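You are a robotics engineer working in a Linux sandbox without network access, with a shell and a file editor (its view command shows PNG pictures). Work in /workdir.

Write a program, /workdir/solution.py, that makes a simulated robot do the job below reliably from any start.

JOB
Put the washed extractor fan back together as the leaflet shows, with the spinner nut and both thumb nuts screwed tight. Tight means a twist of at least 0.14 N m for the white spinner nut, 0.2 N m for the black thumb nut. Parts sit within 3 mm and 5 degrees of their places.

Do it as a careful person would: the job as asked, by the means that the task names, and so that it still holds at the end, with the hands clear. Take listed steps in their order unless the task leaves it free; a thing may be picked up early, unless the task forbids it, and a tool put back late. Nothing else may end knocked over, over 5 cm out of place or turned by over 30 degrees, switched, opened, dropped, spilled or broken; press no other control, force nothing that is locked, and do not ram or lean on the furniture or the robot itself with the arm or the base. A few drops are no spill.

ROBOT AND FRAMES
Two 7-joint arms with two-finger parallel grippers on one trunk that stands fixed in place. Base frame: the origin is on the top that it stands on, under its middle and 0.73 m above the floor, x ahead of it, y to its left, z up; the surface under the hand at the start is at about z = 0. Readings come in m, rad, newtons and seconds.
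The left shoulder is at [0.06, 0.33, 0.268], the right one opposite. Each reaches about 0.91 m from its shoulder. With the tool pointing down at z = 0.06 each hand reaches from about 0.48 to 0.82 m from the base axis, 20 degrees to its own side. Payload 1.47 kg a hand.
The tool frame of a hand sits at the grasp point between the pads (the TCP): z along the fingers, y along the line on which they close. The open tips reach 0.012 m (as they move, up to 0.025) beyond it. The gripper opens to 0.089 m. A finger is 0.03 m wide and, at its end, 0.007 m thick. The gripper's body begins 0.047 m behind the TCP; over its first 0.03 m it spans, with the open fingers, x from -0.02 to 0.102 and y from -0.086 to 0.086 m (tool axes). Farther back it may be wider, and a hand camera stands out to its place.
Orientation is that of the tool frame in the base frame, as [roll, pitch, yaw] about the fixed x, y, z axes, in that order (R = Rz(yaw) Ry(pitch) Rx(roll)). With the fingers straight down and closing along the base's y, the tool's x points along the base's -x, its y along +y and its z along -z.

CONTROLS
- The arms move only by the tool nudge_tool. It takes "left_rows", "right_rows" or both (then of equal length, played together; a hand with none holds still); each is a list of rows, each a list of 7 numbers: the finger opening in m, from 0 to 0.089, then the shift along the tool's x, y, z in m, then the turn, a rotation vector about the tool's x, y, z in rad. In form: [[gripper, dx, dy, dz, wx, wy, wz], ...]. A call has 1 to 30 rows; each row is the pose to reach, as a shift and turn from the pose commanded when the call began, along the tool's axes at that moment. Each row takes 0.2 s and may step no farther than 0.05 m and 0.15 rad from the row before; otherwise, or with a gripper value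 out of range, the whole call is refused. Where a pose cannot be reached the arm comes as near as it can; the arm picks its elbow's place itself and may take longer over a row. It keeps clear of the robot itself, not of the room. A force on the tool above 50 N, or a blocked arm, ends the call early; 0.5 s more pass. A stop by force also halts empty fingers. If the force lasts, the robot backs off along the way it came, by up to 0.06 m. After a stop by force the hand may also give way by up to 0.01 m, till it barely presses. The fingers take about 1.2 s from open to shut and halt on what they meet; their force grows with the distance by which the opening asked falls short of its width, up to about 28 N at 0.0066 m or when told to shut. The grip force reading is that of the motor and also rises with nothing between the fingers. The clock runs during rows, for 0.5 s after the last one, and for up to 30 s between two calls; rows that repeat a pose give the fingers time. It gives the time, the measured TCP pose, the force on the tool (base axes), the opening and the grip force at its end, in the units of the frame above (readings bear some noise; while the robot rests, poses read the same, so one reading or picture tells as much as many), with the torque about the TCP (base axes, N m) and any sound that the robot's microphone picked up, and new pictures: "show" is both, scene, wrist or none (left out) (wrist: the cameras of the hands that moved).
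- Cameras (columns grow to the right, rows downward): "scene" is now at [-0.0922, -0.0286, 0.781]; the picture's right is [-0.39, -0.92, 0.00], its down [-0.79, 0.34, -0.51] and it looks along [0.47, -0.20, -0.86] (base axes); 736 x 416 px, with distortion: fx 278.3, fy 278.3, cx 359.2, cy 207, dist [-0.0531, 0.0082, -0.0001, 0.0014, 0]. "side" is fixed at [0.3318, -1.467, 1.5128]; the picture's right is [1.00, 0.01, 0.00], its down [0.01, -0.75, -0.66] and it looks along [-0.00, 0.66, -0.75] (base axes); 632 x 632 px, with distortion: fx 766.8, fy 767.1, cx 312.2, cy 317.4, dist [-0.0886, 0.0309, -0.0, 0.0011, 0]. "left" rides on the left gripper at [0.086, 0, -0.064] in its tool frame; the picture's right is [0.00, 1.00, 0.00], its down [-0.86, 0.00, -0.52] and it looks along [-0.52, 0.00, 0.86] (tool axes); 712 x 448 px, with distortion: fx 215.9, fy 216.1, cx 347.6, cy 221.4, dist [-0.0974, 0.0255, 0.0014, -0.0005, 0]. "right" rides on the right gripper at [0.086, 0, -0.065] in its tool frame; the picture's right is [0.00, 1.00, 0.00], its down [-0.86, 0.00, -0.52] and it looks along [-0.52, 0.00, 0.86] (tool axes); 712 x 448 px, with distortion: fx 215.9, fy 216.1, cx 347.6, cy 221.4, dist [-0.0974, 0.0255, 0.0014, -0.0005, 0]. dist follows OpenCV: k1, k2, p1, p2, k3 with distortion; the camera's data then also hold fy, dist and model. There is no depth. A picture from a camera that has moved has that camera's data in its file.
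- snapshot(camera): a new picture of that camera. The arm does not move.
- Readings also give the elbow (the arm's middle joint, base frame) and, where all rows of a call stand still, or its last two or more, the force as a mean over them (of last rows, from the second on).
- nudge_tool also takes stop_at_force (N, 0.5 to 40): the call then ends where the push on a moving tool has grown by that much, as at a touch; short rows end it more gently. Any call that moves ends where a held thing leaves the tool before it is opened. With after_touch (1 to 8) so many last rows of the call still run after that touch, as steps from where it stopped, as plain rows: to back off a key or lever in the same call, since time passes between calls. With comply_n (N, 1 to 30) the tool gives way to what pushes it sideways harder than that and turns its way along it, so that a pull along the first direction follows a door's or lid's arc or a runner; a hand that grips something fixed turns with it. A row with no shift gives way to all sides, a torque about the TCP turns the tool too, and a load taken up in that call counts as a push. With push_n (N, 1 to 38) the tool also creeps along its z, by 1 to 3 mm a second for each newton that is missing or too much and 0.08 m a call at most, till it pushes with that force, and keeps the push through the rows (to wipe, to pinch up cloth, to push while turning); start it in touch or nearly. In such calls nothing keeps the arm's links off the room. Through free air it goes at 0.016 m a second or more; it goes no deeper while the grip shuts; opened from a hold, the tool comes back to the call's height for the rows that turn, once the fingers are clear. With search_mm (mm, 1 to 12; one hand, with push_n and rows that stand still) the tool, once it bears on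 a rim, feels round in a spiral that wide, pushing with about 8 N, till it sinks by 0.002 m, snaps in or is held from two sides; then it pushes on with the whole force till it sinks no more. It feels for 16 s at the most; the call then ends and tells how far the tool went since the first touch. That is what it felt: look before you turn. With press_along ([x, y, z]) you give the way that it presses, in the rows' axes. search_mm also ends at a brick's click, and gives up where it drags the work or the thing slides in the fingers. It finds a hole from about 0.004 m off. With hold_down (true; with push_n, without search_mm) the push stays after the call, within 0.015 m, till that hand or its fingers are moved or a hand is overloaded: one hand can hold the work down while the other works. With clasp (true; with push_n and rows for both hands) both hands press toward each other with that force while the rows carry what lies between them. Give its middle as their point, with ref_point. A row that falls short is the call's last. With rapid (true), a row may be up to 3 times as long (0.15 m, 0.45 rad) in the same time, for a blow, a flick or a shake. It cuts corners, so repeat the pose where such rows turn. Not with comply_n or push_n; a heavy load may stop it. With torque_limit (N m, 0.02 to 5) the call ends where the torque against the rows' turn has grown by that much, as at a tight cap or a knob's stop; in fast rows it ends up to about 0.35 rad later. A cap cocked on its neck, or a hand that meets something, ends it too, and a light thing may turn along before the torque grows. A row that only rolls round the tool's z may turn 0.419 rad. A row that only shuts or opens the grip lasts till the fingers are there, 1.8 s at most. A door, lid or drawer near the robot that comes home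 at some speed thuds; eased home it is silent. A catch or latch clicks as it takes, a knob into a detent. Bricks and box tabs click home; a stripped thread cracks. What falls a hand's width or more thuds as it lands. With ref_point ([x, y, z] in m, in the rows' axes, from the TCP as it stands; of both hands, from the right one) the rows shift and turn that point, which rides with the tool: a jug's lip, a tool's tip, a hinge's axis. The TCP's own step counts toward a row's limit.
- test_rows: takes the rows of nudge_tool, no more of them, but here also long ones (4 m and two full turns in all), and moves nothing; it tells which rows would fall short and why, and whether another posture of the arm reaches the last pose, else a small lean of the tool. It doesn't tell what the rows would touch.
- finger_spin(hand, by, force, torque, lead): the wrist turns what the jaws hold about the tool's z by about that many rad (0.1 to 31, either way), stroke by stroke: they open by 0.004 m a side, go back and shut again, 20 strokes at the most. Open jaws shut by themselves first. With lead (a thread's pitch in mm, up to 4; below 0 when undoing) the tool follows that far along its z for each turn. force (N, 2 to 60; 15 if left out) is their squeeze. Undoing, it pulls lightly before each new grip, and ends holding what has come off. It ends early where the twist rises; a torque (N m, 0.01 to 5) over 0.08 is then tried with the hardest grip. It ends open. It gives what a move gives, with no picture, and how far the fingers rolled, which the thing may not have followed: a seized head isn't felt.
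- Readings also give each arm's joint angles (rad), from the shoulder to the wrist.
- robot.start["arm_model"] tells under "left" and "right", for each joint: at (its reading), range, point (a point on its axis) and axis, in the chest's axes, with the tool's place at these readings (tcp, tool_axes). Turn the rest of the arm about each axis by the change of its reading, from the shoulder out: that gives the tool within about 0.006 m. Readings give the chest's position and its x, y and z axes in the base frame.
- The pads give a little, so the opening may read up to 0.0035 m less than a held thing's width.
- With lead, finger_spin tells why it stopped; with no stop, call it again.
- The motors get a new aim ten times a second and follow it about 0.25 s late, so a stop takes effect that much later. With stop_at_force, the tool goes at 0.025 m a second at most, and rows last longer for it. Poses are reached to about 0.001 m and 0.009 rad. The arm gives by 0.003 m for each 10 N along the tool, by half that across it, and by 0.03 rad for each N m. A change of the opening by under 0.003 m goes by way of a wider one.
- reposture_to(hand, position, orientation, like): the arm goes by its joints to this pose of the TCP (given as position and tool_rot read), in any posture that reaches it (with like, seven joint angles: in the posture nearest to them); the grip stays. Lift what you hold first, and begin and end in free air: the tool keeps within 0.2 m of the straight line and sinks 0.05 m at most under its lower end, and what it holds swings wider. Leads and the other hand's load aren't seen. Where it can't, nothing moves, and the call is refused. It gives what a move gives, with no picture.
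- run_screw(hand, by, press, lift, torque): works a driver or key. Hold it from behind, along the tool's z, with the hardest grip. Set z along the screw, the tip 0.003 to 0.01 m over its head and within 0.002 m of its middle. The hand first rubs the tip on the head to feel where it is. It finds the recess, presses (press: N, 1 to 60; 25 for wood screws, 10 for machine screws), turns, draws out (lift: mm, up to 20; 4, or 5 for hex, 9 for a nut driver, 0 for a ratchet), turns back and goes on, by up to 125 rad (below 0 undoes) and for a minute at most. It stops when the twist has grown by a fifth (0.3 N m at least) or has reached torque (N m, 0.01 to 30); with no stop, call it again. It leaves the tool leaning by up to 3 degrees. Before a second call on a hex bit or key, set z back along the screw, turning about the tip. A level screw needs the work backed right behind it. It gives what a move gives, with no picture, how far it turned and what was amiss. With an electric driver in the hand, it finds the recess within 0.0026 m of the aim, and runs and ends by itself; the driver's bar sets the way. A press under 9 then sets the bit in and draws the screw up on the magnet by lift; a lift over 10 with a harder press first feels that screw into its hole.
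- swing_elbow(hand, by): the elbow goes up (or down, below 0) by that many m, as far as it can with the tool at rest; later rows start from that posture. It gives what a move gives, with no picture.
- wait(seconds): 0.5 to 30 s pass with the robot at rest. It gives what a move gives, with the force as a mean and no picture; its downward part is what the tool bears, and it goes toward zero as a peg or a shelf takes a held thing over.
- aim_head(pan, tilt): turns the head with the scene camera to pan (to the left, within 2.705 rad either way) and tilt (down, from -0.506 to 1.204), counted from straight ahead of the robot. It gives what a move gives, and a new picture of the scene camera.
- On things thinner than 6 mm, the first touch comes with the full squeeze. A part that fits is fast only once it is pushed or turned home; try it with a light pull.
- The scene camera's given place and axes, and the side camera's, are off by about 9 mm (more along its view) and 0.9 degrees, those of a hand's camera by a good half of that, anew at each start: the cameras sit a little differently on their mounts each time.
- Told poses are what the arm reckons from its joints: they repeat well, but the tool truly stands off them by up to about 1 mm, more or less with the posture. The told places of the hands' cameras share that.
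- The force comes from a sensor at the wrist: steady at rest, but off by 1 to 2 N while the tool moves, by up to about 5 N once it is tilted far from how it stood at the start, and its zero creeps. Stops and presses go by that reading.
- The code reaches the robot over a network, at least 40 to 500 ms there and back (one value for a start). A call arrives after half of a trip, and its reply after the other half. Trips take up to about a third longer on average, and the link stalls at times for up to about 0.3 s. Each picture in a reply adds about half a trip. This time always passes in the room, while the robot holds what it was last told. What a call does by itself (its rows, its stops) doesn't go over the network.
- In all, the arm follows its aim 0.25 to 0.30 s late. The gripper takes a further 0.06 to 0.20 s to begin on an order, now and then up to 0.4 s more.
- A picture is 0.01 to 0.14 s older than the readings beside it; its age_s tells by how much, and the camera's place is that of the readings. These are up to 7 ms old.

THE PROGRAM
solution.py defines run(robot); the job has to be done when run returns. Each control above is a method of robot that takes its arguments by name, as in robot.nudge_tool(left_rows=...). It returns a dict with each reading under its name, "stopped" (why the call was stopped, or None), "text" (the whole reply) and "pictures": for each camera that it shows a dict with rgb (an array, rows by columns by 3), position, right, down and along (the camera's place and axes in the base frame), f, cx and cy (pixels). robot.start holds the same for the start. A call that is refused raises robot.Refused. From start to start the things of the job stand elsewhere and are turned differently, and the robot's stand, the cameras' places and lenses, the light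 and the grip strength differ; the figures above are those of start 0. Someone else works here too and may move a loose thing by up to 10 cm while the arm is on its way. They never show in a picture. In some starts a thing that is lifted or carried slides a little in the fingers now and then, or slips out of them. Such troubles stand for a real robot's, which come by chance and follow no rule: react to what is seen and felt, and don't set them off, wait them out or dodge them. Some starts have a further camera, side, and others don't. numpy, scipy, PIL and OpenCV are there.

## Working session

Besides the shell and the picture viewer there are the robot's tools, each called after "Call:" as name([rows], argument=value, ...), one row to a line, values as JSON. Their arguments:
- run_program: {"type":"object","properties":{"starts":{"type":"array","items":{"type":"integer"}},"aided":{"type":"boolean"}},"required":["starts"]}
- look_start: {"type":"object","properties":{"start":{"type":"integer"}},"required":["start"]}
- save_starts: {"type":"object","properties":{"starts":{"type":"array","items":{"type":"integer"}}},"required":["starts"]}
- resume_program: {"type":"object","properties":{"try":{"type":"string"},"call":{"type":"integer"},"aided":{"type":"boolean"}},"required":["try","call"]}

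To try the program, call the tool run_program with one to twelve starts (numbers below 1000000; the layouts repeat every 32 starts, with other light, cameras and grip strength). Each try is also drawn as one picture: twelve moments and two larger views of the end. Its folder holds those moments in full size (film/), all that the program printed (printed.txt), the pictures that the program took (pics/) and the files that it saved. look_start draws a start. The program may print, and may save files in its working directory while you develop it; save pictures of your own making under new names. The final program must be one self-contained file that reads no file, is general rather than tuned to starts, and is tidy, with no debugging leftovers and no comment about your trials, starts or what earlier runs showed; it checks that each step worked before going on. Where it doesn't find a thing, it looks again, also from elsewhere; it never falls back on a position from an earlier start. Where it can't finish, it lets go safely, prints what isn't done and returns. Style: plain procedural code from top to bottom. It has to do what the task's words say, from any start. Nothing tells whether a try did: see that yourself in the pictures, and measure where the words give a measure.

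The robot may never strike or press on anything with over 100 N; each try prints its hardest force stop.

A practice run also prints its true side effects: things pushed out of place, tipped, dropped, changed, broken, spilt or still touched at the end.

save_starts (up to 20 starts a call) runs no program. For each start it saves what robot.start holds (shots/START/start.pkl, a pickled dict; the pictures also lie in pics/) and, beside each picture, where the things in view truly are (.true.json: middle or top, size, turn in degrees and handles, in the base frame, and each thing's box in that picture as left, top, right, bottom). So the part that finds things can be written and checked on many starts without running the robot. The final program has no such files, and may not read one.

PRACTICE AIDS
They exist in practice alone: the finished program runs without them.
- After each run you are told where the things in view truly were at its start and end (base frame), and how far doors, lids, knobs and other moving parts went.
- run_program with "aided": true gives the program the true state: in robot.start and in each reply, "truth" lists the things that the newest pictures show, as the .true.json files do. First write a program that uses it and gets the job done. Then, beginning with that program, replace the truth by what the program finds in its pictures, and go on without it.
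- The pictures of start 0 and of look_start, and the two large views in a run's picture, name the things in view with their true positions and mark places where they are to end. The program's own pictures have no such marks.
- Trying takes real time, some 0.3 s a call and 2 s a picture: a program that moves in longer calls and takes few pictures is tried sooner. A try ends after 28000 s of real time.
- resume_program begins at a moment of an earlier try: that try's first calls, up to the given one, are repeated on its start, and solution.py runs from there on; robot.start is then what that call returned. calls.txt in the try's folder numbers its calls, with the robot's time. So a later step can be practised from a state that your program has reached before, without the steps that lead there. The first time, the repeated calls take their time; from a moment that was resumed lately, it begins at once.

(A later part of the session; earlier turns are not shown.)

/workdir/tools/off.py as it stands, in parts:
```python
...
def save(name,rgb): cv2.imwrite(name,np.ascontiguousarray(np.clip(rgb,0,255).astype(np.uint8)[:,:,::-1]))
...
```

Call:
run_program(starts=[3024,4016,4027,4028,4007,4025,4001,4009,4011,4015,4019,4022], aided=false)

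```text
start 3024: the program ran to its end; ended at 1148 s after 655 calls; force stops 0; side effects: none; picture: runs/046_start3024/film.png
truly, at the start (base frame, m): extractor fan frame middle [0.357, -0.2, 0.057], turned -90.0 degrees; black shaft collar middle [0.557, -0.496, 0.006], turned 168.0 degrees; blue propeller middle [0.315, -0.416, 0.017], turned -90.0 degrees; orange oil trap middle [0.465, -0.636, 0.019], turned -67.0 degrees; white front panel middle [0.358, 0.054, 0.015], turned -90.0 degrees; cream louvre slat middle [0.252, -0.591, 0.014], turned -90.0 degrees; cream louvre slat middle [0.274, -0.591, 0.014], turned -90.0 degrees; cream louvre slat middle [0.296, -0.591, 0.014], turned -90.0 degrees; cream louvre slat middle [0.318, -0.591, 0.014], turned -90.0 degrees; cream louvre slat middle [0.34, -0.591, 0.014], turned -90.0 degrees; cream louvre slat middle [0.362, -0.591, 0.014], turned -90.0 degrees; cream louvre slat middle [0.384, -0.591, 0.014], turned -90.0 degrees; silver clamp bar middle [0.358, 0.259, 0.02], turned -90.0 degrees; silver clamp bar middle [0.358, 0.203, 0.02], turned -90.0 degrees; white spinner nut middle [0.431, -0.36, 0.014], turned 7.0 degrees; black thumb nut middle [0.55, -0.585, 0.008], turned 161.0 degrees
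truly, at the end (base frame, m): extractor fan frame middle [0.358, -0.2, 0.057], turned -90.0 degrees; black shaft collar middle [0.379, -0.2, 0.034], turned -91.0 degrees; blue propeller middle [0.377, -0.199, 0.053], turned 71.0 degrees; orange oil trap middle [0.246, -0.2, 0.059], turned 90.0 degrees; white front panel middle [0.379, -0.199, 0.095], turned -89.0 degrees; cream louvre slat middle [0.423, -0.199, 0.099], turned -89.0 degrees; cream louvre slat middle [0.445, -0.198, 0.099], turned -89.0 degrees; cream louvre slat middle [0.314, -0.2, 0.099], turned -89.0 degrees; cream louvre slat middle [0.358, -0.199, 0.099], turned -89.0 degrees; cream louvre slat middle [0.401, -0.2, 0.099], turned -89.0 degrees; cream louvre slat middle [0.38, -0.2, 0.099], turned -89.0 degrees; cream louvre slat middle [0.335, -0.2, 0.099], turned -89.0 degrees; silver clamp bar middle [0.379, -0.101, 0.105], turned -89.0 degrees; silver clamp bar middle [0.38, -0.298, 0.105], turned -89.0 degrees; white spinner nut middle [0.379, -0.2, 0.077], turned -171.0 degrees; black thumb nut middle [0.379, -0.102, 0.11], turned -58.0 degrees
The fan is put together and its three nuts are tight.

start 4016: the program ran to its end; ended at 1343 s after 673 calls; force stops 0; side effects: none; picture: runs/046_start4016/film.png
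truly, at the start (base frame, m): extractor fan frame middle [0.357, -0.2, 0.057], turned -90.0 degrees; black shaft collar middle [0.557, -0.496, 0.006], turned 168.0 degrees; blue propeller middle [0.315, -0.416, 0.017], turned -90.0 degrees; orange oil trap middle [0.465, -0.636, 0.019], turned -67.0 degrees; white front panel middle [0.358, 0.054, 0.015], turned -90.0 degrees; cream louvre slat middle [0.252, -0.591, 0.014], turned -90.0 degrees; cream louvre slat middle [0.274, -0.591, 0.014], turned -90.0 degrees; cream louvre slat middle [0.296, -0.591, 0.014], turned -90.0 degrees; cream louvre slat middle [0.318, -0.591, 0.014], turned -90.0 degrees; cream louvre slat middle [0.34, -0.591, 0.014], turned -90.0 degrees; cream louvre slat middle [0.362, -0.591, 0.014], turned -90.0 degrees; cream louvre slat middle [0.384, -0.591, 0.014], turned -90.0 degrees; silver clamp bar middle [0.358, 0.259, 0.02], turned -90.0 degrees; silver clamp bar middle [0.358, 0.203, 0.02], turned -90.0 degrees; white spinner nut middle [0.431, -0.36, 0.014], turned 7.0 degrees; black thumb nut middle [0.55, -0.585, 0.008], turned 161.0 degrees
truly, at the end (base frame, m): extractor fan frame middle [0.357, -0.201, 0.057], turned -90.0 degrees; black shaft collar middle [0.378, -0.201, 0.034], turned -115.0 degrees; blue propeller middle [0.375, -0.2, 0.053], turned 74.0 degrees; orange oil trap middle [0.246, -0.202, 0.059], turned 90.0 degrees; white front panel middle [0.379, -0.201, 0.095], turned -90.0 degrees; cream louvre slat middle [0.357, -0.202, 0.099], turned -90.0 degrees; cream louvre slat middle [0.423, -0.201, 0.099], turned -90.0 degrees; cream louvre slat middle [0.401, -0.201, 0.099], turned -90.0 degrees; cream louvre slat middle [0.379, -0.201, 0.099],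 turned -90.0 degrees; cream louvre slat middle [0.335, -0.201, 0.099], turned -90.0 degrees; cream louvre slat middle [0.445, -0.201, 0.099], turned -90.0 degrees; cream louvre slat middle [0.313, -0.201, 0.099], turned -90.0 degrees; silver clamp bar middle [0.378, -0.104, 0.105], turned -90.0 degrees; silver clamp bar middle [0.379, -0.299, 0.105], turned -90.0 degrees; white spinner nut middle [0.378, -0.201, 0.077], turned 175.0 degrees; black thumb nut middle [0.378, -0.103, 0.11], turned -103.0 degrees
the slat does not go into its place; trying again
The fan is put together and its three nuts are tight.

start 4027: the program ran to its end; ended at 1423 s after 677 calls; force stops 0; side effects: none; picture: runs/046_start4027/film.png
truly, at the start (base frame, m): extractor fan frame middle [0.357, -0.2, 0.057], turned -90.0 degrees; black shaft collar middle [0.422, -0.49, 0.01], turned -135.0 degrees; blue propeller middle [0.316, -0.415, 0.017], turned -90.0 degrees; orange oil trap middle [0.451, -0.578, 0.019], turned -160.0 degrees; white front panel middle [0.358, 0.054, 0.015], turned -90.0 degrees; cream louvre slat middle [0.252, -0.59, 0.014], turned -90.0 degrees; cream louvre slat middle [0.274, -0.59, 0.014], turned -90.0 degrees; cream louvre slat middle [0.296, -0.59, 0.014], turned -90.0 degrees; cream louvre slat middle [0.318, -0.59, 0.014], turned -90.0 degrees; cream louvre slat middle [0.34, -0.59, 0.014], turned -90.0 degrees; cream louvre slat middle [0.362, -0.59, 0.014], turned -90.0 degrees; cream louvre slat middle [0.384, -0.59, 0.014], turned -90.0 degrees; silver clamp bar middle [0.358, 0.259, 0.02], turned -90.0 degrees; silver clamp bar middle [0.358, 0.203, 0.02], turned -90.0 degrees; white spinner nut middle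 [0.453, -0.425, 0.014], turned -90.0 degrees; black thumb nut middle [0.103, -0.534, 0.008], turned -36.0 degrees
truly, at the end (base frame, m): extractor fan frame middle [0.357, -0.2, 0.057], turned -90.0 degrees; black shaft collar middle [0.379, -0.199, 0.034], turned -105.0 degrees; blue propeller middle [0.376, -0.199, 0.053], turned 68.0 degrees; orange oil trap middle [0.246, -0.2, 0.059], turned 91.0 degrees; white front panel middle [0.379, -0.2, 0.095], turned -89.0 degrees; cream louvre slat middle [0.357, -0.2, 0.099], turned -89.0 degrees; cream louvre slat middle [0.379, -0.2, 0.099], turned -89.0 degrees; cream louvre slat middle [0.312, -0.201, 0.099], turned -89.0 degrees; cream louvre slat middle [0.4, -0.2, 0.099], turned -89.0 degrees; cream louvre slat middle [0.334, -0.201, 0.099], turned -89.0 degrees; cream louvre slat middle [0.422, -0.199, 0.099], turned -89.0 degrees; cream louvre slat middle [0.445, -0.199, 0.099], turned -89.0 degrees; silver clamp bar middle [0.378, -0.102, 0.105], turned -90.0 degrees; silver clamp bar middle [0.38, -0.298, 0.105], turned -89.0 degrees; white spinner nut middle [0.379, -0.2, 0.077], turned -41.0 degrees; black thumb nut middle [0.378, -0.102, 0.11], turned -24.0 degrees
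the collar is no longer where it was; trying again
The fan is put together and its three nuts are tight.

start 4028: the program ran to its end; ended at 1301 s after 650 calls; force stops 0; side effects: none; picture: runs/046_start4028/film.png
truly, at the start (base frame, m): extractor fan frame middle [0.357, -0.2, 0.057], turned -90.0 degrees; black shaft collar middle [0.415, -0.641, 0.01], turned -35.0 degrees; blue propeller middle [0.316, -0.415, 0.017], turned -90.0 degrees; orange oil trap middle [0.462, -0.554, 0.019], turned -76.0 degrees; white front panel middle [0.358, 0.054, 0.015], turned -90.0 degrees; cream louvre slat middle [0.252, -0.59, 0.014], turned -90.0 degrees; cream louvre slat middle [0.274, -0.59, 0.014], turned -90.0 degrees; cream louvre slat middle [0.296, -0.59, 0.014], turned -90.0 degrees; cream louvre slat middle [0.318, -0.59, 0.014], turned -90.0 degrees; cream louvre slat middle [0.34, -0.59, 0.014], turned -90.0 degrees; cream louvre slat middle [0.362, -0.59, 0.014], turned -90.0 degrees; cream louvre slat middle [0.384, -0.59, 0.014], turned -90.0 degrees; silver clamp bar middle [0.358, 0.259, 0.02], turned -90.0 degrees; silver clamp bar middle [0.358, 0.203, 0.02], turned -90.0 degrees; white spinner nut middle [0.453, -0.425, 0.014], turned -90.0 degrees; black thumb nut middle [0.567, -0.565, 0.008], turned -24.0 degrees
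truly, at the end (base frame, m): extractor fan frame middle [0.357, -0.201, 0.057], turned -90.0 degrees; black shaft collar middle [0.379, -0.201, 0.034], turned 112.0 degrees; blue propeller middle [0.376, -0.2, 0.053], turned 68.0 degrees; orange oil trap middle [0.246, -0.2, 0.059], turned 90.0 degrees; white front panel middle [0.379, -0.201, 0.095], turned -91.0 degrees; cream louvre slat middle [0.358, -0.2, 0.099], turned -91.0 degrees; cream louvre slat middle [0.335, -0.2, 0.099], turned -91.0 degrees; cream louvre slat middle [0.423, -0.201, 0.099], turned -90.0 degrees; cream louvre slat middle [0.445, -0.202, 0.099], turned -90.0 degrees; cream louvre slat middle [0.379, -0.201, 0.099], turned -91.0 degrees; cream louvre slat middle [0.402, -0.201, 0.099], turned -91.0 degrees; cream louvre slat middle [0.314, -0.2, 0.099], turned -91.0 degrees; silver clamp bar middle [0.38, -0.103, 0.105], turned -91.0 degrees; silver clamp bar middle [0.379, -0.299, 0.105], turned -91.0 degrees; white spinner nut middle [0.379, -0.201, 0.077], turned -42.0 degrees; black thumb nut middle [0.378, -0.299, 0.11], turned 3.0 degrees
The fan is put together and its three nuts are tight.

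start 4007: the program ran to its end; ended at 1486 s after 690 calls; force stops 0; side effects: none; picture: runs/046_start4007/film.png
truly, at the start (base frame, m): extractor fan frame middle [0.357, -0.2, 0.057], turned -90.0 degrees; black shaft collar middle [0.453, -0.571, 0.01], turned 124.0 degrees; blue propeller middle [0.316, -0.415, 0.017], turned -90.0 degrees; orange oil trap middle [0.541, -0.645, 0.015], turned -154.0 degrees; white front panel middle [0.358, 0.054, 0.015], turned -90.0 degrees; cream louvre slat middle [0.252, -0.59, 0.014], turned -90.0 degrees; cream louvre slat middle [0.274, -0.59, 0.014], turned -90.0 degrees; cream louvre slat middle [0.296, -0.59, 0.014], turned -90.0 degrees; cream louvre slat middle [0.318, -0.59, 0.014], turned -90.0 degrees; cream louvre slat middle [0.34, -0.59, 0.014], turned -90.0 degrees; cream louvre slat middle [0.362, -0.59, 0.014], turned -90.0 degrees; cream louvre slat middle [0.384, -0.59, 0.014], turned -90.0 degrees; silver clamp bar middle [0.358, 0.259, 0.02], turned -90.0 degrees; silver clamp bar middle [0.249, 0.204, 0.021], turned -89.0 degrees; white spinner nut middle [0.442, -0.438, 0.014], turned -128.0 degrees; black thumb nut middle [0.564, -0.509, 0.008], turned -99.0 degrees
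truly, at the end (base frame, m): extractor fan frame middle [0.357, -0.2, 0.057], turned -90.0 degrees; black shaft collar middle [0.38, -0.2, 0.034], turned -54.0 degrees; blue propeller middle [0.382, -0.2, 0.053], turned -104.0 degrees; orange oil trap middle [0.247, -0.2, 0.059], turned -90.0 degrees; white front panel middle [0.38, -0.2, 0.095], turned -90.0 degrees; cream louvre slat middle [0.336, -0.199, 0.099], turned -90.0 degrees; cream louvre slat middle [0.38, -0.2, 0.099], turned -90.0 degrees; cream louvre slat middle [0.357, -0.2, 0.099], turned -90.0 degrees; cream louvre slat middle [0.446, -0.2, 0.099], turned -90.0 degrees; cream louvre slat middle [0.402, -0.2, 0.099], turned -90.0 degrees; cream louvre slat middle [0.423, -0.2, 0.099], turned -90.0 degrees; cream louvre slat middle [0.314, -0.2, 0.099], turned -90.0 degrees; silver clamp bar middle [0.379, -0.298, 0.105], turned -90.0 degrees; silver clamp bar middle [0.379, -0.102, 0.105], turned -90.0 degrees; white spinner nut middle [0.379, -0.2, 0.077], turned 9.0 degrees; black thumb nut middle [0.379, -0.102, 0.11], turned 17.0 degrees
the fingers did not close on the collar; trying again
the slat does not go into its place; trying again
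The fan is put together and its three nuts are tight.

start 4025: the program ran to its end; ended at 1526 s after 686 calls; force stops 0; side effects: none; picture: runs/046_start4025/film.png
truly, at the start (base frame, m): extractor fan frame middle [0.357, -0.2, 0.057], turned -90.0 degrees; black shaft collar middle [0.453, -0.37, 0.01], turned -90.0 degrees; blue propeller middle [0.316, -0.415, 0.017], turned -90.0 degrees; orange oil trap middle [0.428, -0.509, 0.019], turned 71.0 degrees; white front panel middle [0.358, 0.054, 0.015], turned -90.0 degrees; cream louvre slat middle [0.252, -0.59, 0.014], turned -90.0 degrees; cream louvre slat middle [0.274, -0.59, 0.014], turned -90.0 degrees; cream louvre slat middle [0.296, -0.59, 0.014], turned -90.0 degrees; cream louvre slat middle [0.318, -0.59, 0.014], turned -90.0 degrees; cream louvre slat middle [0.34, -0.59, 0.014], turned -90.0 degrees; cream louvre slat middle [0.362, -0.59, 0.014], turned -90.0 degrees; cream louvre slat middle [0.384, -0.59, 0.014], turned -90.0 degrees; silver clamp bar middle [0.358, 0.259, 0.02], turned -90.0 degrees; silver clamp bar middle [0.358, 0.203, 0.02], turned -90.0 degrees; white spinner nut middle [0.453, -0.425, 0.014], turned -90.0 degrees; black thumb nut middle [0.567, -0.585, 0.008], turned -12.0 degrees
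truly, at the end (base frame, m): extractor fan frame middle [0.357, -0.2, 0.057], turned -90.0 degrees; black shaft collar middle [0.378, -0.2, 0.034], turned 2.0 degrees; blue propeller middle [0.376, -0.2, 0.053], turned 74.0 degrees; orange oil trap middle [0.246, -0.2, 0.059], turned -91.0 degrees; white front panel middle [0.379, -0.202, 0.095], turned -90.0 degrees; cream louvre slat middle [0.445, -0.202, 0.099], turned -90.0 degrees; cream louvre slat middle [0.335, -0.203, 0.099], turned -90.0 degrees; cream louvre slat middle [0.357, -0.202, 0.099], turned -90.0 degrees; cream louvre slat middle [0.423, -0.201, 0.099], turned -90.0 degrees; cream louvre slat middle [0.401, -0.202, 0.099], turned -90.0 degrees; cream louvre slat middle [0.379, -0.202, 0.099], turned -90.0 degrees; cream louvre slat middle [0.314, -0.202, 0.099], turned -90.0 degrees; silver clamp bar middle [0.379, -0.104, 0.105], turned -90.0 degrees; silver clamp bar middle [0.38, -0.3, 0.105], turned -90.0 degrees; white spinner nut middle [0.379, -0.2, 0.077], turned -78.0 degrees; black thumb nut middle [0.379, -0.102, 0.11], turned 129.0 degrees
the slat does not go into its place; trying again
The fan is put together and its three nuts are tight.

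start 4001: the program ran to its end; ended at 1271 s after 652 calls; force stops 0; side effects: none; picture: runs/046_start4001/film.png
truly, at the start (base frame, m): extractor fan frame middle [0.357, 0.05, 0.057], turned -90.0 degrees; black shaft collar middle [0.191, -0.243, 0.006], turned -161.0 degrees; blue propeller middle [0.316, -0.165, 0.017], turned -90.0 degrees; orange oil trap middle [0.44, -0.394, 0.019], turned 16.0 degrees; white front panel middle [0.358, 0.304, 0.015], turned -90.0 degrees; cream louvre slat middle [0.252, -0.34, 0.014], turned -90.0 degrees; cream louvre slat middle [0.274, -0.34, 0.014], turned -90.0 degrees; cream louvre slat middle [0.296, -0.34, 0.014], turned -90.0 degrees; cream louvre slat middle [0.318, -0.34, 0.014], turned -90.0 degrees; cream louvre slat middle [0.34, -0.34, 0.014], turned -90.0 degrees; cream louvre slat middle [0.362, -0.34, 0.014], turned -90.0 degrees; cream louvre slat middle [0.384, -0.34, 0.014], turned -90.0 degrees; silver clamp bar middle [0.358, 0.509, 0.02], turned -90.0 degrees; silver clamp bar middle [0.358, 0.453, 0.02], turned -90.0 degrees; white spinner nut middle [0.182, -0.045, 0.01], turned 73.0 degrees; black thumb nut middle [0.563, -0.32, 0.008], turned -122.0 degrees
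truly, at the end (base frame, m): extractor fan frame middle [0.358, 0.05, 0.057], turned -90.0 degrees; black shaft collar middle [0.379, 0.05, 0.034], turned -103.0 degrees; blue propeller middle [0.382, 0.05, 0.053], turned -77.0 degrees; orange oil trap middle [0.247, 0.051, 0.059], turned 90.0 degrees; white front panel middle [0.38, 0.05, 0.095], turned -90.0 degrees; cream louvre slat middle [0.424, 0.05, 0.099], turned -90.0 degrees; cream louvre slat middle [0.38, 0.049, 0.099], turned -90.0 degrees; cream louvre slat middle [0.446, 0.049, 0.099], turned -90.0 degrees; cream louvre slat middle [0.402, 0.049, 0.099], turned -90.0 degrees; cream louvre slat middle [0.314, 0.05, 0.099], turned -91.0 degrees; cream louvre slat middle [0.359, 0.049, 0.099], turned -90.0 degrees; cream louvre slat middle [0.337, 0.049, 0.099], turned -90.0 degrees; silver clamp bar middle [0.38, 0.148, 0.105], turned -90.0 degrees; silver clamp bar middle [0.38, -0.048, 0.105], turned -90.0 degrees; white spinner nut middle [0.379, 0.05, 0.077], turned -166.0 degrees; black thumb nut middle [0.38, 0.148, 0.11], turned -57.0 degrees
The fan is put together and its three nuts are tight.

start 4009: the program ran to its end; ended at 1347 s after 688 calls; force stops 0; side effects: none; picture: runs/046_start4009/film.png
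truly, at the start (base frame, m): extractor fan frame middle [0.307, -0.2, 0.057], turned -90.0 degrees; black shaft collar middle [0.376, -0.365, 0.01], turned 26.0 degrees; blue propeller middle [0.266, -0.415, 0.017], turned -90.0 degrees; orange oil trap middle [0.384, -0.622, 0.019], turned -94.0 degrees; white front panel middle [0.308, 0.054, 0.015], turned -90.0 degrees; cream louvre slat middle [0.202, -0.59, 0.014], turned -90.0 degrees; cream louvre slat middle [0.224, -0.59, 0.014], turned -90.0 degrees; cream louvre slat middle [0.246, -0.59, 0.014], turned -90.0 degrees; cream louvre slat middle [0.268, -0.59, 0.014], turned -90.0 degrees; cream louvre slat middle [0.29, -0.59, 0.014], turned -90.0 degrees; cream louvre slat middle [0.312, -0.59, 0.014], turned -90.0 degrees; cream louvre slat middle [0.334, -0.59, 0.014], turned -90.0 degrees; silver clamp bar middle [0.308, 0.259, 0.02], turned -90.0 degrees; silver clamp bar middle [0.308, 0.203, 0.02], turned -90.0 degrees; white spinner nut middle [0.489, -0.527, 0.01], turned 39.0 degrees; black thumb nut middle [0.513, -0.663, 0.008], turned 37.0 degrees
truly, at the end (base frame, m): extractor fan frame middle [0.307, -0.201, 0.057], turned -90.0 degrees; black shaft collar middle [0.329, -0.201, 0.034], turned 111.0 degrees; blue propeller middle [0.331, -0.201, 0.053], turned -90.0 degrees; orange oil trap middle [0.196, -0.201, 0.059], turned 90.0 degrees; white front panel middle [0.329, -0.2, 0.095], turned -90.0 degrees; cream louvre slat middle [0.395, -0.201, 0.099], turned -90.0 degrees; cream louvre slat middle [0.351, -0.201, 0.099], turned -90.0 degrees; cream louvre slat middle [0.307, -0.201, 0.098], turned -90.0 degrees; cream louvre slat middle [0.373, -0.2, 0.099], turned -90.0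 degrees; cream louvre slat middle [0.329, -0.2, 0.098], turned -90.0 degrees; cream louvre slat middle [0.285, -0.2, 0.099], turned -90.0 degrees; cream louvre slat middle [0.264, -0.201, 0.099], turned -90.0 degrees; silver clamp bar middle [0.328, -0.103, 0.105], turned -90.0 degrees; silver clamp bar middle [0.329, -0.298, 0.105], turned -90.0 degrees; white spinner nut middle [0.329, -0.201, 0.077], turned 87.0 degrees; black thumb nut middle [0.329, -0.103, 0.11], turned 148.0 degrees
the slat does not go into its place; trying again
The fan is put together and its three nuts are tight.

start 4011: the program ran to its end; ended at 1272 s after 675 calls; force stops 0; side effects: none; picture: runs/046_start4011/film.png
truly, at the start (base frame, m): extractor fan frame middle [0.307, -0.2, 0.057], turned -90.0 degrees; black shaft collar middle [0.473, -0.677, 0.006], turned -81.0 degrees; blue propeller middle [0.266, -0.415, 0.017], turned -90.0 degrees; orange oil trap middle [0.132, -0.598, 0.015], turned 67.0 degrees; white front panel middle [0.308, 0.054, 0.015], turned -90.0 degrees; cream louvre slat middle [0.202, -0.59, 0.014], turned -90.0 degrees; cream louvre slat middle [0.224, -0.59, 0.014], turned -90.0 degrees; cream louvre slat middle [0.246, -0.59, 0.014], turned -90.0 degrees; cream louvre slat middle [0.268, -0.59, 0.014], turned -90.0 degrees; cream louvre slat middle [0.29, -0.59, 0.014], turned -90.0 degrees; cream louvre slat middle [0.312, -0.59, 0.014], turned -90.0 degrees; cream louvre slat middle [0.334, -0.59, 0.014], turned -90.0 degrees; silver clamp bar middle [0.308, 0.259, 0.02], turned -90.0 degrees; silver clamp bar middle [0.308, 0.203, 0.02], turned -90.0 degrees; white spinner nut middle [0.138, -0.501, 0.01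], turned 18.0 degrees; black thumb nut middle [0.511, -0.592, 0.008], turned -86.0 degrees
truly, at the end (base frame, m): extractor fan frame middle [0.308, -0.2, 0.057], turned -90.0 degrees; black shaft collar middle [0.33, -0.2, 0.034], turned -67.0 degrees; blue propeller middle [0.331, -0.197, 0.053], turned -29.0 degrees; orange oil trap middle [0.197, -0.199, 0.059], turned -90.0 degrees; white front panel middle [0.329, -0.2, 0.095], turned -90.0 degrees; cream louvre slat middle [0.351, -0.2, 0.099], turned -90.0 degrees; cream louvre slat middle [0.374, -0.199, 0.099], turned -90.0 degrees; cream louvre slat middle [0.395, -0.199, 0.099], turned -90.0 degrees; cream louvre slat middle [0.285, -0.198, 0.099], turned -90.0 degrees; cream louvre slat middle [0.33, -0.2, 0.099], turned -90.0 degrees; cream louvre slat middle [0.307, -0.199, 0.099], turned -90.0 degrees; cream louvre slat middle [0.264, -0.199, 0.099], turned -90.0 degrees; silver clamp bar middle [0.329, -0.298, 0.105], turned -90.0 degrees; silver clamp bar middle [0.329, -0.102, 0.105], turned -90.0 degrees; white spinner nut middle [0.329, -0.2, 0.077], turned -46.0 degrees; black thumb nut middle [0.329, -0.298, 0.11], turned -71.0 degrees
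The fan is put together and its three nuts are tight.

start 4015: the program ran to its end; ended at 1125 s after 632 calls; force stops 0; side effects: none; picture: runs/046_start4015/film.png
truly, at the start (base frame, m): extractor fan frame middle [0.307, -0.2, 0.057], turned -90.0 degrees; black shaft collar middle [0.375, -0.558, 0.01], turned 109.0 degrees; blue propeller middle [0.266, -0.415, 0.017], turned -90.0 degrees; orange oil trap middle [0.525, -0.624, 0.015], turned 105.0 degrees; white front panel middle [0.308, 0.054, 0.015], turned -90.0 degrees; cream louvre slat middle [0.202, -0.59, 0.014], turned -90.0 degrees; cream louvre slat middle [0.224, -0.59, 0.014], turned -90.0 degrees; cream louvre slat middle [0.246, -0.59, 0.014], turned -90.0 degrees; cream louvre slat middle [0.268, -0.59, 0.014], turned -90.0 degrees; cream louvre slat middle [0.29, -0.59, 0.014], turned -90.0 degrees; cream louvre slat middle [0.312, -0.59, 0.014], turned -90.0 degrees; cream louvre slat middle [0.334, -0.59, 0.014], turned -90.0 degrees; silver clamp bar middle [0.308, 0.259, 0.02], turned -90.0 degrees; silver clamp bar middle [0.308, 0.203, 0.02], turned -90.0 degrees; white spinner nut middle [0.403, -0.425, 0.014], turned -90.0 degrees; black thumb nut middle [0.133, -0.633, 0.008], turned -86.0 degrees
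truly, at the end (base frame, m): extractor fan frame middle [0.308, -0.2, 0.057], turned -90.0 degrees; black shaft collar middle [0.33, -0.2, 0.034], turned -158.0 degrees; blue propeller middle [0.332, -0.2, 0.053], turned -72.0 degrees; orange oil trap middle [0.197, -0.2, 0.059], turned -90.0 degrees; white front panel middle [0.33, -0.2, 0.095], turned -90.0 degrees; cream louvre slat middle [0.352, -0.199, 0.099], turned -90.0 degrees; cream louvre slat middle [0.396, -0.2, 0.099], turned -90.0 degrees; cream louvre slat middle [0.374, -0.2, 0.099], turned -90.0 degrees; cream louvre slat middle [0.309, -0.2, 0.099], turned -90.0 degrees; cream louvre slat middle [0.287, -0.2, 0.099], turned -90.0 degrees; cream louvre slat middle [0.33, -0.2, 0.099], turned -90.0 degrees; cream louvre slat middle [0.265, -0.2, 0.099], turned -90.0 degrees; silver clamp bar middle [0.33, -0.102, 0.105], turned -90.0 degrees; silver clamp bar middle [0.331, -0.298, 0.105], turned -90.0 degrees; white spinner nut middle [0.329, -0.2, 0.077], turned -41.0 degrees; black thumb nut middle [0.329, -0.102, 0.11], turned 90.0 degrees
The fan is put together and its three nuts are tight.

start 4019: the program ran to its end; ended at 1196 s after 679 calls; force stops 0; side effects: none; picture: runs/046_start4019/film.png
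truly, at the start (base frame, m): extractor fan frame middle [0.307, 0.1, 0.057], turned -90.0 degrees; black shaft collar middle [0.398, -0.049, 0.01], turned 53.0 degrees; blue propeller middle [0.266, -0.115, 0.017], turned -90.0 degrees; orange oil trap middle [0.391, -0.284, 0.019], turned 131.0 degrees; white front panel middle [0.308, 0.354, 0.015], turned -90.0 degrees; cream louvre slat middle [0.202, -0.29, 0.014], turned -90.0 degrees; cream louvre slat middle [0.224, -0.29, 0.014], turned -90.0 degrees; cream louvre slat middle [0.246, -0.29, 0.014], turned -90.0 degrees; cream louvre slat middle [0.268, -0.29, 0.014], turned -90.0 degrees; cream louvre slat middle [0.29, -0.29, 0.014], turned -90.0 degrees; cream louvre slat middle [0.312, -0.29, 0.014], turned -90.0 degrees; cream louvre slat middle [0.334, -0.29, 0.014], turned -90.0 degrees; silver clamp bar middle [0.308, 0.559, 0.02], turned -90.0 degrees; silver clamp bar middle [0.308, 0.503, 0.02], turned -90.0 degrees; white spinner nut middle [0.52, -0.334, 0.01], turned -63.0 degrees; black thumb nut middle [0.084, -0.222, 0.008], turned -121.0 degrees
truly, at the end (base frame, m): extractor fan frame middle [0.308, 0.1, 0.057], turned -90.0 degrees; black shaft collar middle [0.33, 0.1, 0.034], turned 143.0 degrees; blue propeller middle [0.332, 0.101, 0.053], turned -62.0 degrees; orange oil trap middle [0.196, 0.099, 0.059], turned -90.0 degrees; white front panel middle [0.329, 0.1, 0.095], turned -89.0 degrees; cream louvre slat middle [0.285, 0.1, 0.099], turned -89.0 degrees; cream louvre slat middle [0.307, 0.101, 0.099], turned -89.0 degrees; cream louvre slat middle [0.373, 0.1, 0.099], turned -90.0 degrees; cream louvre slat middle [0.352, 0.101, 0.099], turned -89.0 degrees; cream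 louvre slat middle [0.329, 0.101, 0.099], turned -89.0 degrees; cream louvre slat middle [0.395, 0.101, 0.099], turned -90.0 degrees; cream louvre slat middle [0.263, 0.1, 0.099], turned -90.0 degrees; silver clamp bar middle [0.328, 0.199, 0.105], turned 90.0 degrees; silver clamp bar middle [0.33, 0.002, 0.105], turned 90.0 degrees; white spinner nut middle [0.329, 0.1, 0.077], turned 45.0 degrees; black thumb nut middle [0.329, 0.002, 0.11], turned -9.0 degrees
the panel is no longer where it was; trying again
no hold is within reach; trying again
The fan is put together and its three nuts are tight.

start 4022: the program ran to its end; ended at 1809 s after 820 calls; force stops 0; side effects: none; picture: runs/046_start4022/film.png
truly, at the start (base frame, m): extractor fan frame middle [0.357, 0.05, 0.057], turned -90.0 degrees; black shaft collar middle [0.453, -0.12, 0.01], turned -90.0 degrees; blue propeller middle [0.316, -0.165, 0.017], turned -90.0 degrees; orange oil trap middle [0.555, -0.351, 0.015], turned 19.0 degrees; white front panel middle [0.356, 0.305, 0.015], turned -90.0 degrees; cream louvre slat middle [0.252, -0.34, 0.014], turned -90.0 degrees; cream louvre slat middle [0.274, -0.34, 0.014], turned -90.0 degrees; cream louvre slat middle [0.296, -0.34, 0.014], turned -90.0 degrees; cream louvre slat middle [0.318, -0.34, 0.014], turned -90.0 degrees; cream louvre slat middle [0.34, -0.34, 0.014], turned -90.0 degrees; cream louvre slat middle [0.362, -0.34, 0.014], turned -90.0 degrees; cream louvre slat middle [0.384, -0.34, 0.014], turned -90.0 degrees; silver clamp bar middle [0.358, 0.51, 0.02], turned -90.0 degrees; silver clamp bar middle [0.357, 0.454, 0.02], turned -90.0 degrees; white spinner nut middle [0.433, -0.18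, 0.014], turned -149.0 degrees; black thumb nut middle [0.474, -0.352, 0.012], turned 122.0 degrees
truly, at the end (base frame, m): extractor fan frame middle [0.357, 0.05, 0.057], turned -90.0 degrees; blue propeller middle [0.381, 0.051, 0.053], turned -74.0 degrees; orange oil trap middle [0.246, 0.051, 0.059], turned 90.0 degrees; white front panel middle [0.38, 0.05, 0.095], turned -90.0 degrees; cream louvre slat middle [0.379, 0.05, 0.099], turned -90.0 degrees; cream louvre slat middle [0.446, 0.049, 0.099], turned -90.0 degrees; cream louvre slat middle [0.314, 0.05, 0.099], turned 90.0 degrees; cream louvre slat middle [0.424, 0.05, 0.099], turned -90.0 degrees; cream louvre slat middle [0.336, 0.051, 0.099], turned -90.0 degrees; cream louvre slat middle [0.358, 0.049, 0.099], turned -90.0 degrees; cream louvre slat middle [0.402, 0.049, 0.099], turned -91.0 degrees; silver clamp bar middle [0.379, -0.049, 0.105], turned -91.0 degrees; silver clamp bar middle [0.38, 0.147, 0.105], turned -91.0 degrees; white spinner nut middle [0.379, 0.05, 0.077], turned -38.0 degrees; black thumb nut middle [0.379, 0.148, 0.11], turned -141.0 degrees; black thumb nut middle [0.378, -0.048, 0.11], turned 171.0 degrees
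the slat slipped out of the fingers; trying again
the fingers did not close on the slat; trying again
the fingers did not get down beside the slat; trying again
the fingers did not close on the slat; trying again
the thumb nut has not caught its thread; trying again
the thumb nut has not caught its thread; trying again
The fan is put together and its three nuts are tight.
```

```bash
cd /workdir && cmp solution.py runs/046_start4022/solution.py && echo "solution.py is the file that ran" && python3 - <<'E'
import glob
from PIL import Image, ImageDraw
for b in ('046','045'):
    runs=sorted(glob.glob(f'runs/{b}_start*'))
    W,H=500,412
    sheet=Image.new('RGB',(W*4,H*3))
    for i,r in enumerate(runs):
        f=sorted(glob.glob(r+'/film/11_*.png'))[0]
        c=Image.open(f).convert('RGB').crop((220,90,440,271)).resize((W,H),Image.LANCZOS)
        ImageDraw.Draw(c).text((5,5),r[-4:],fill=(255,0,0))
        sheet.paste(c,(W*(i%4),H*(i//4)))
    sheet.save(f'v/end{b}.png')
E
grep -n -i -E "open\(|pickle|truth|dbg|DEV|start [0-9]|trial" solution.py
```

```text
solution.py is the file that ran
```

View /workdir/v/end046.png

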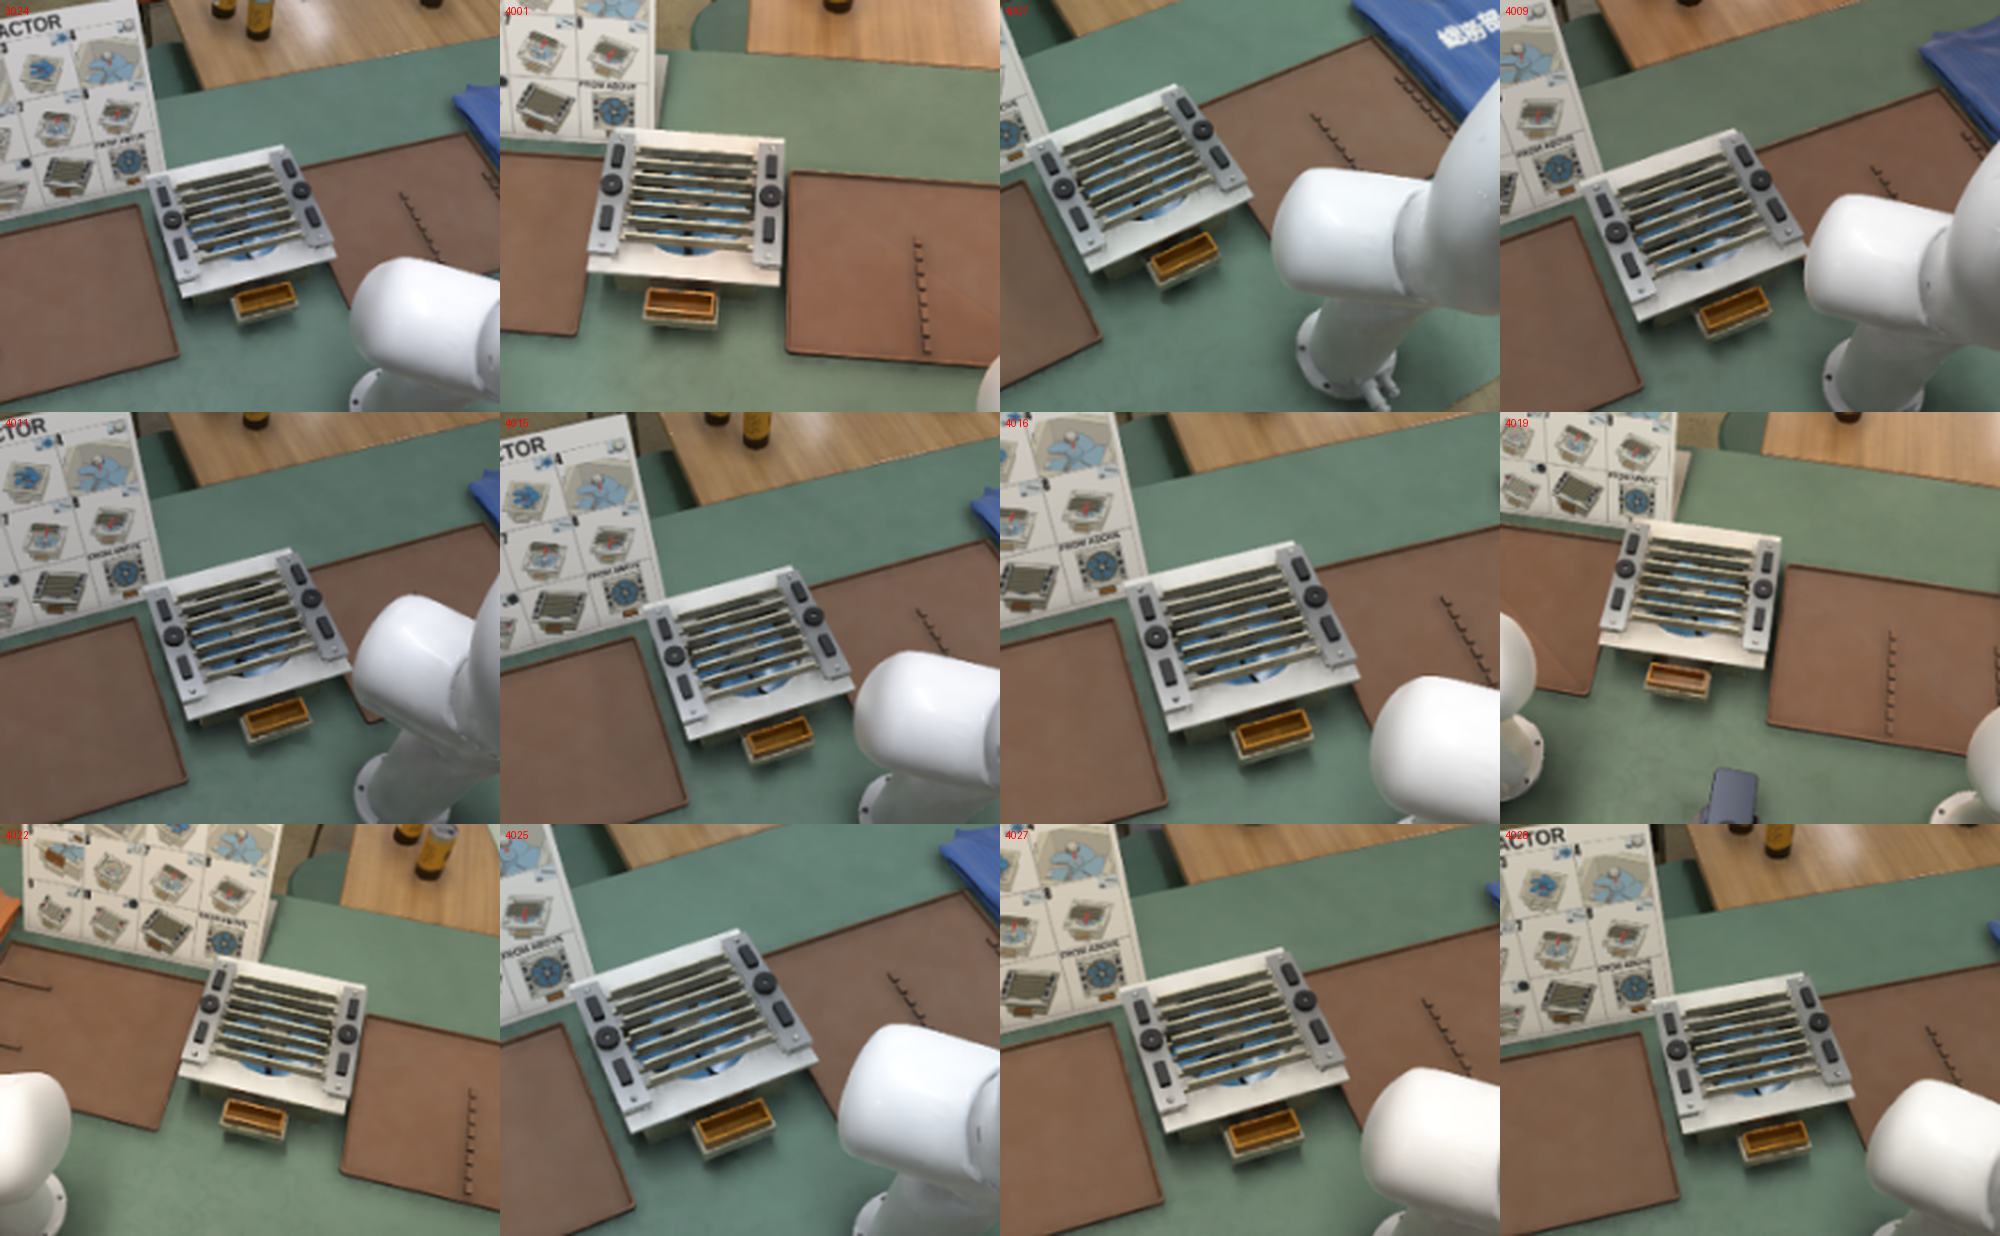

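View /workdir/v/end045.png

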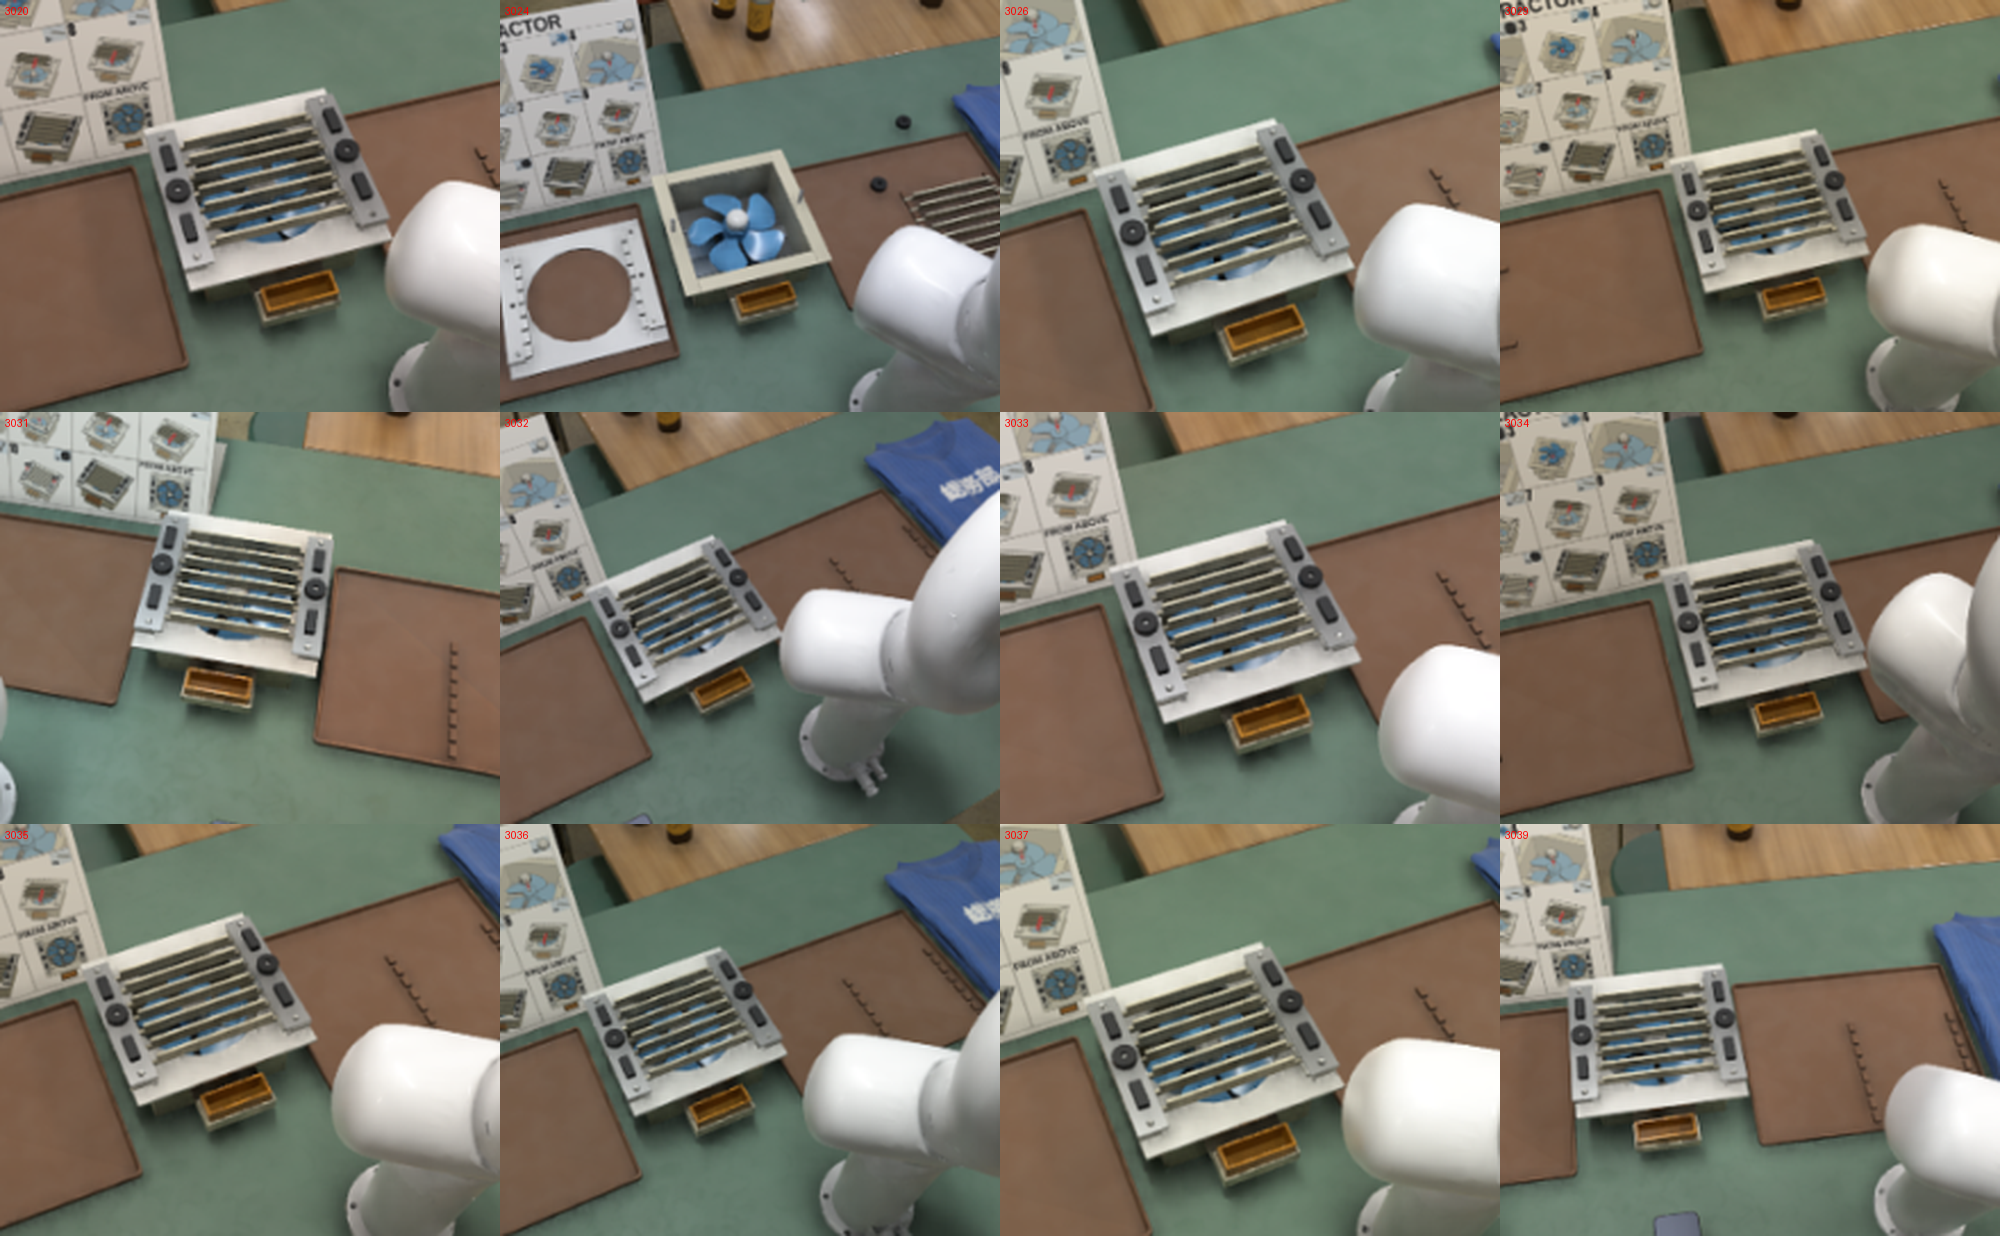

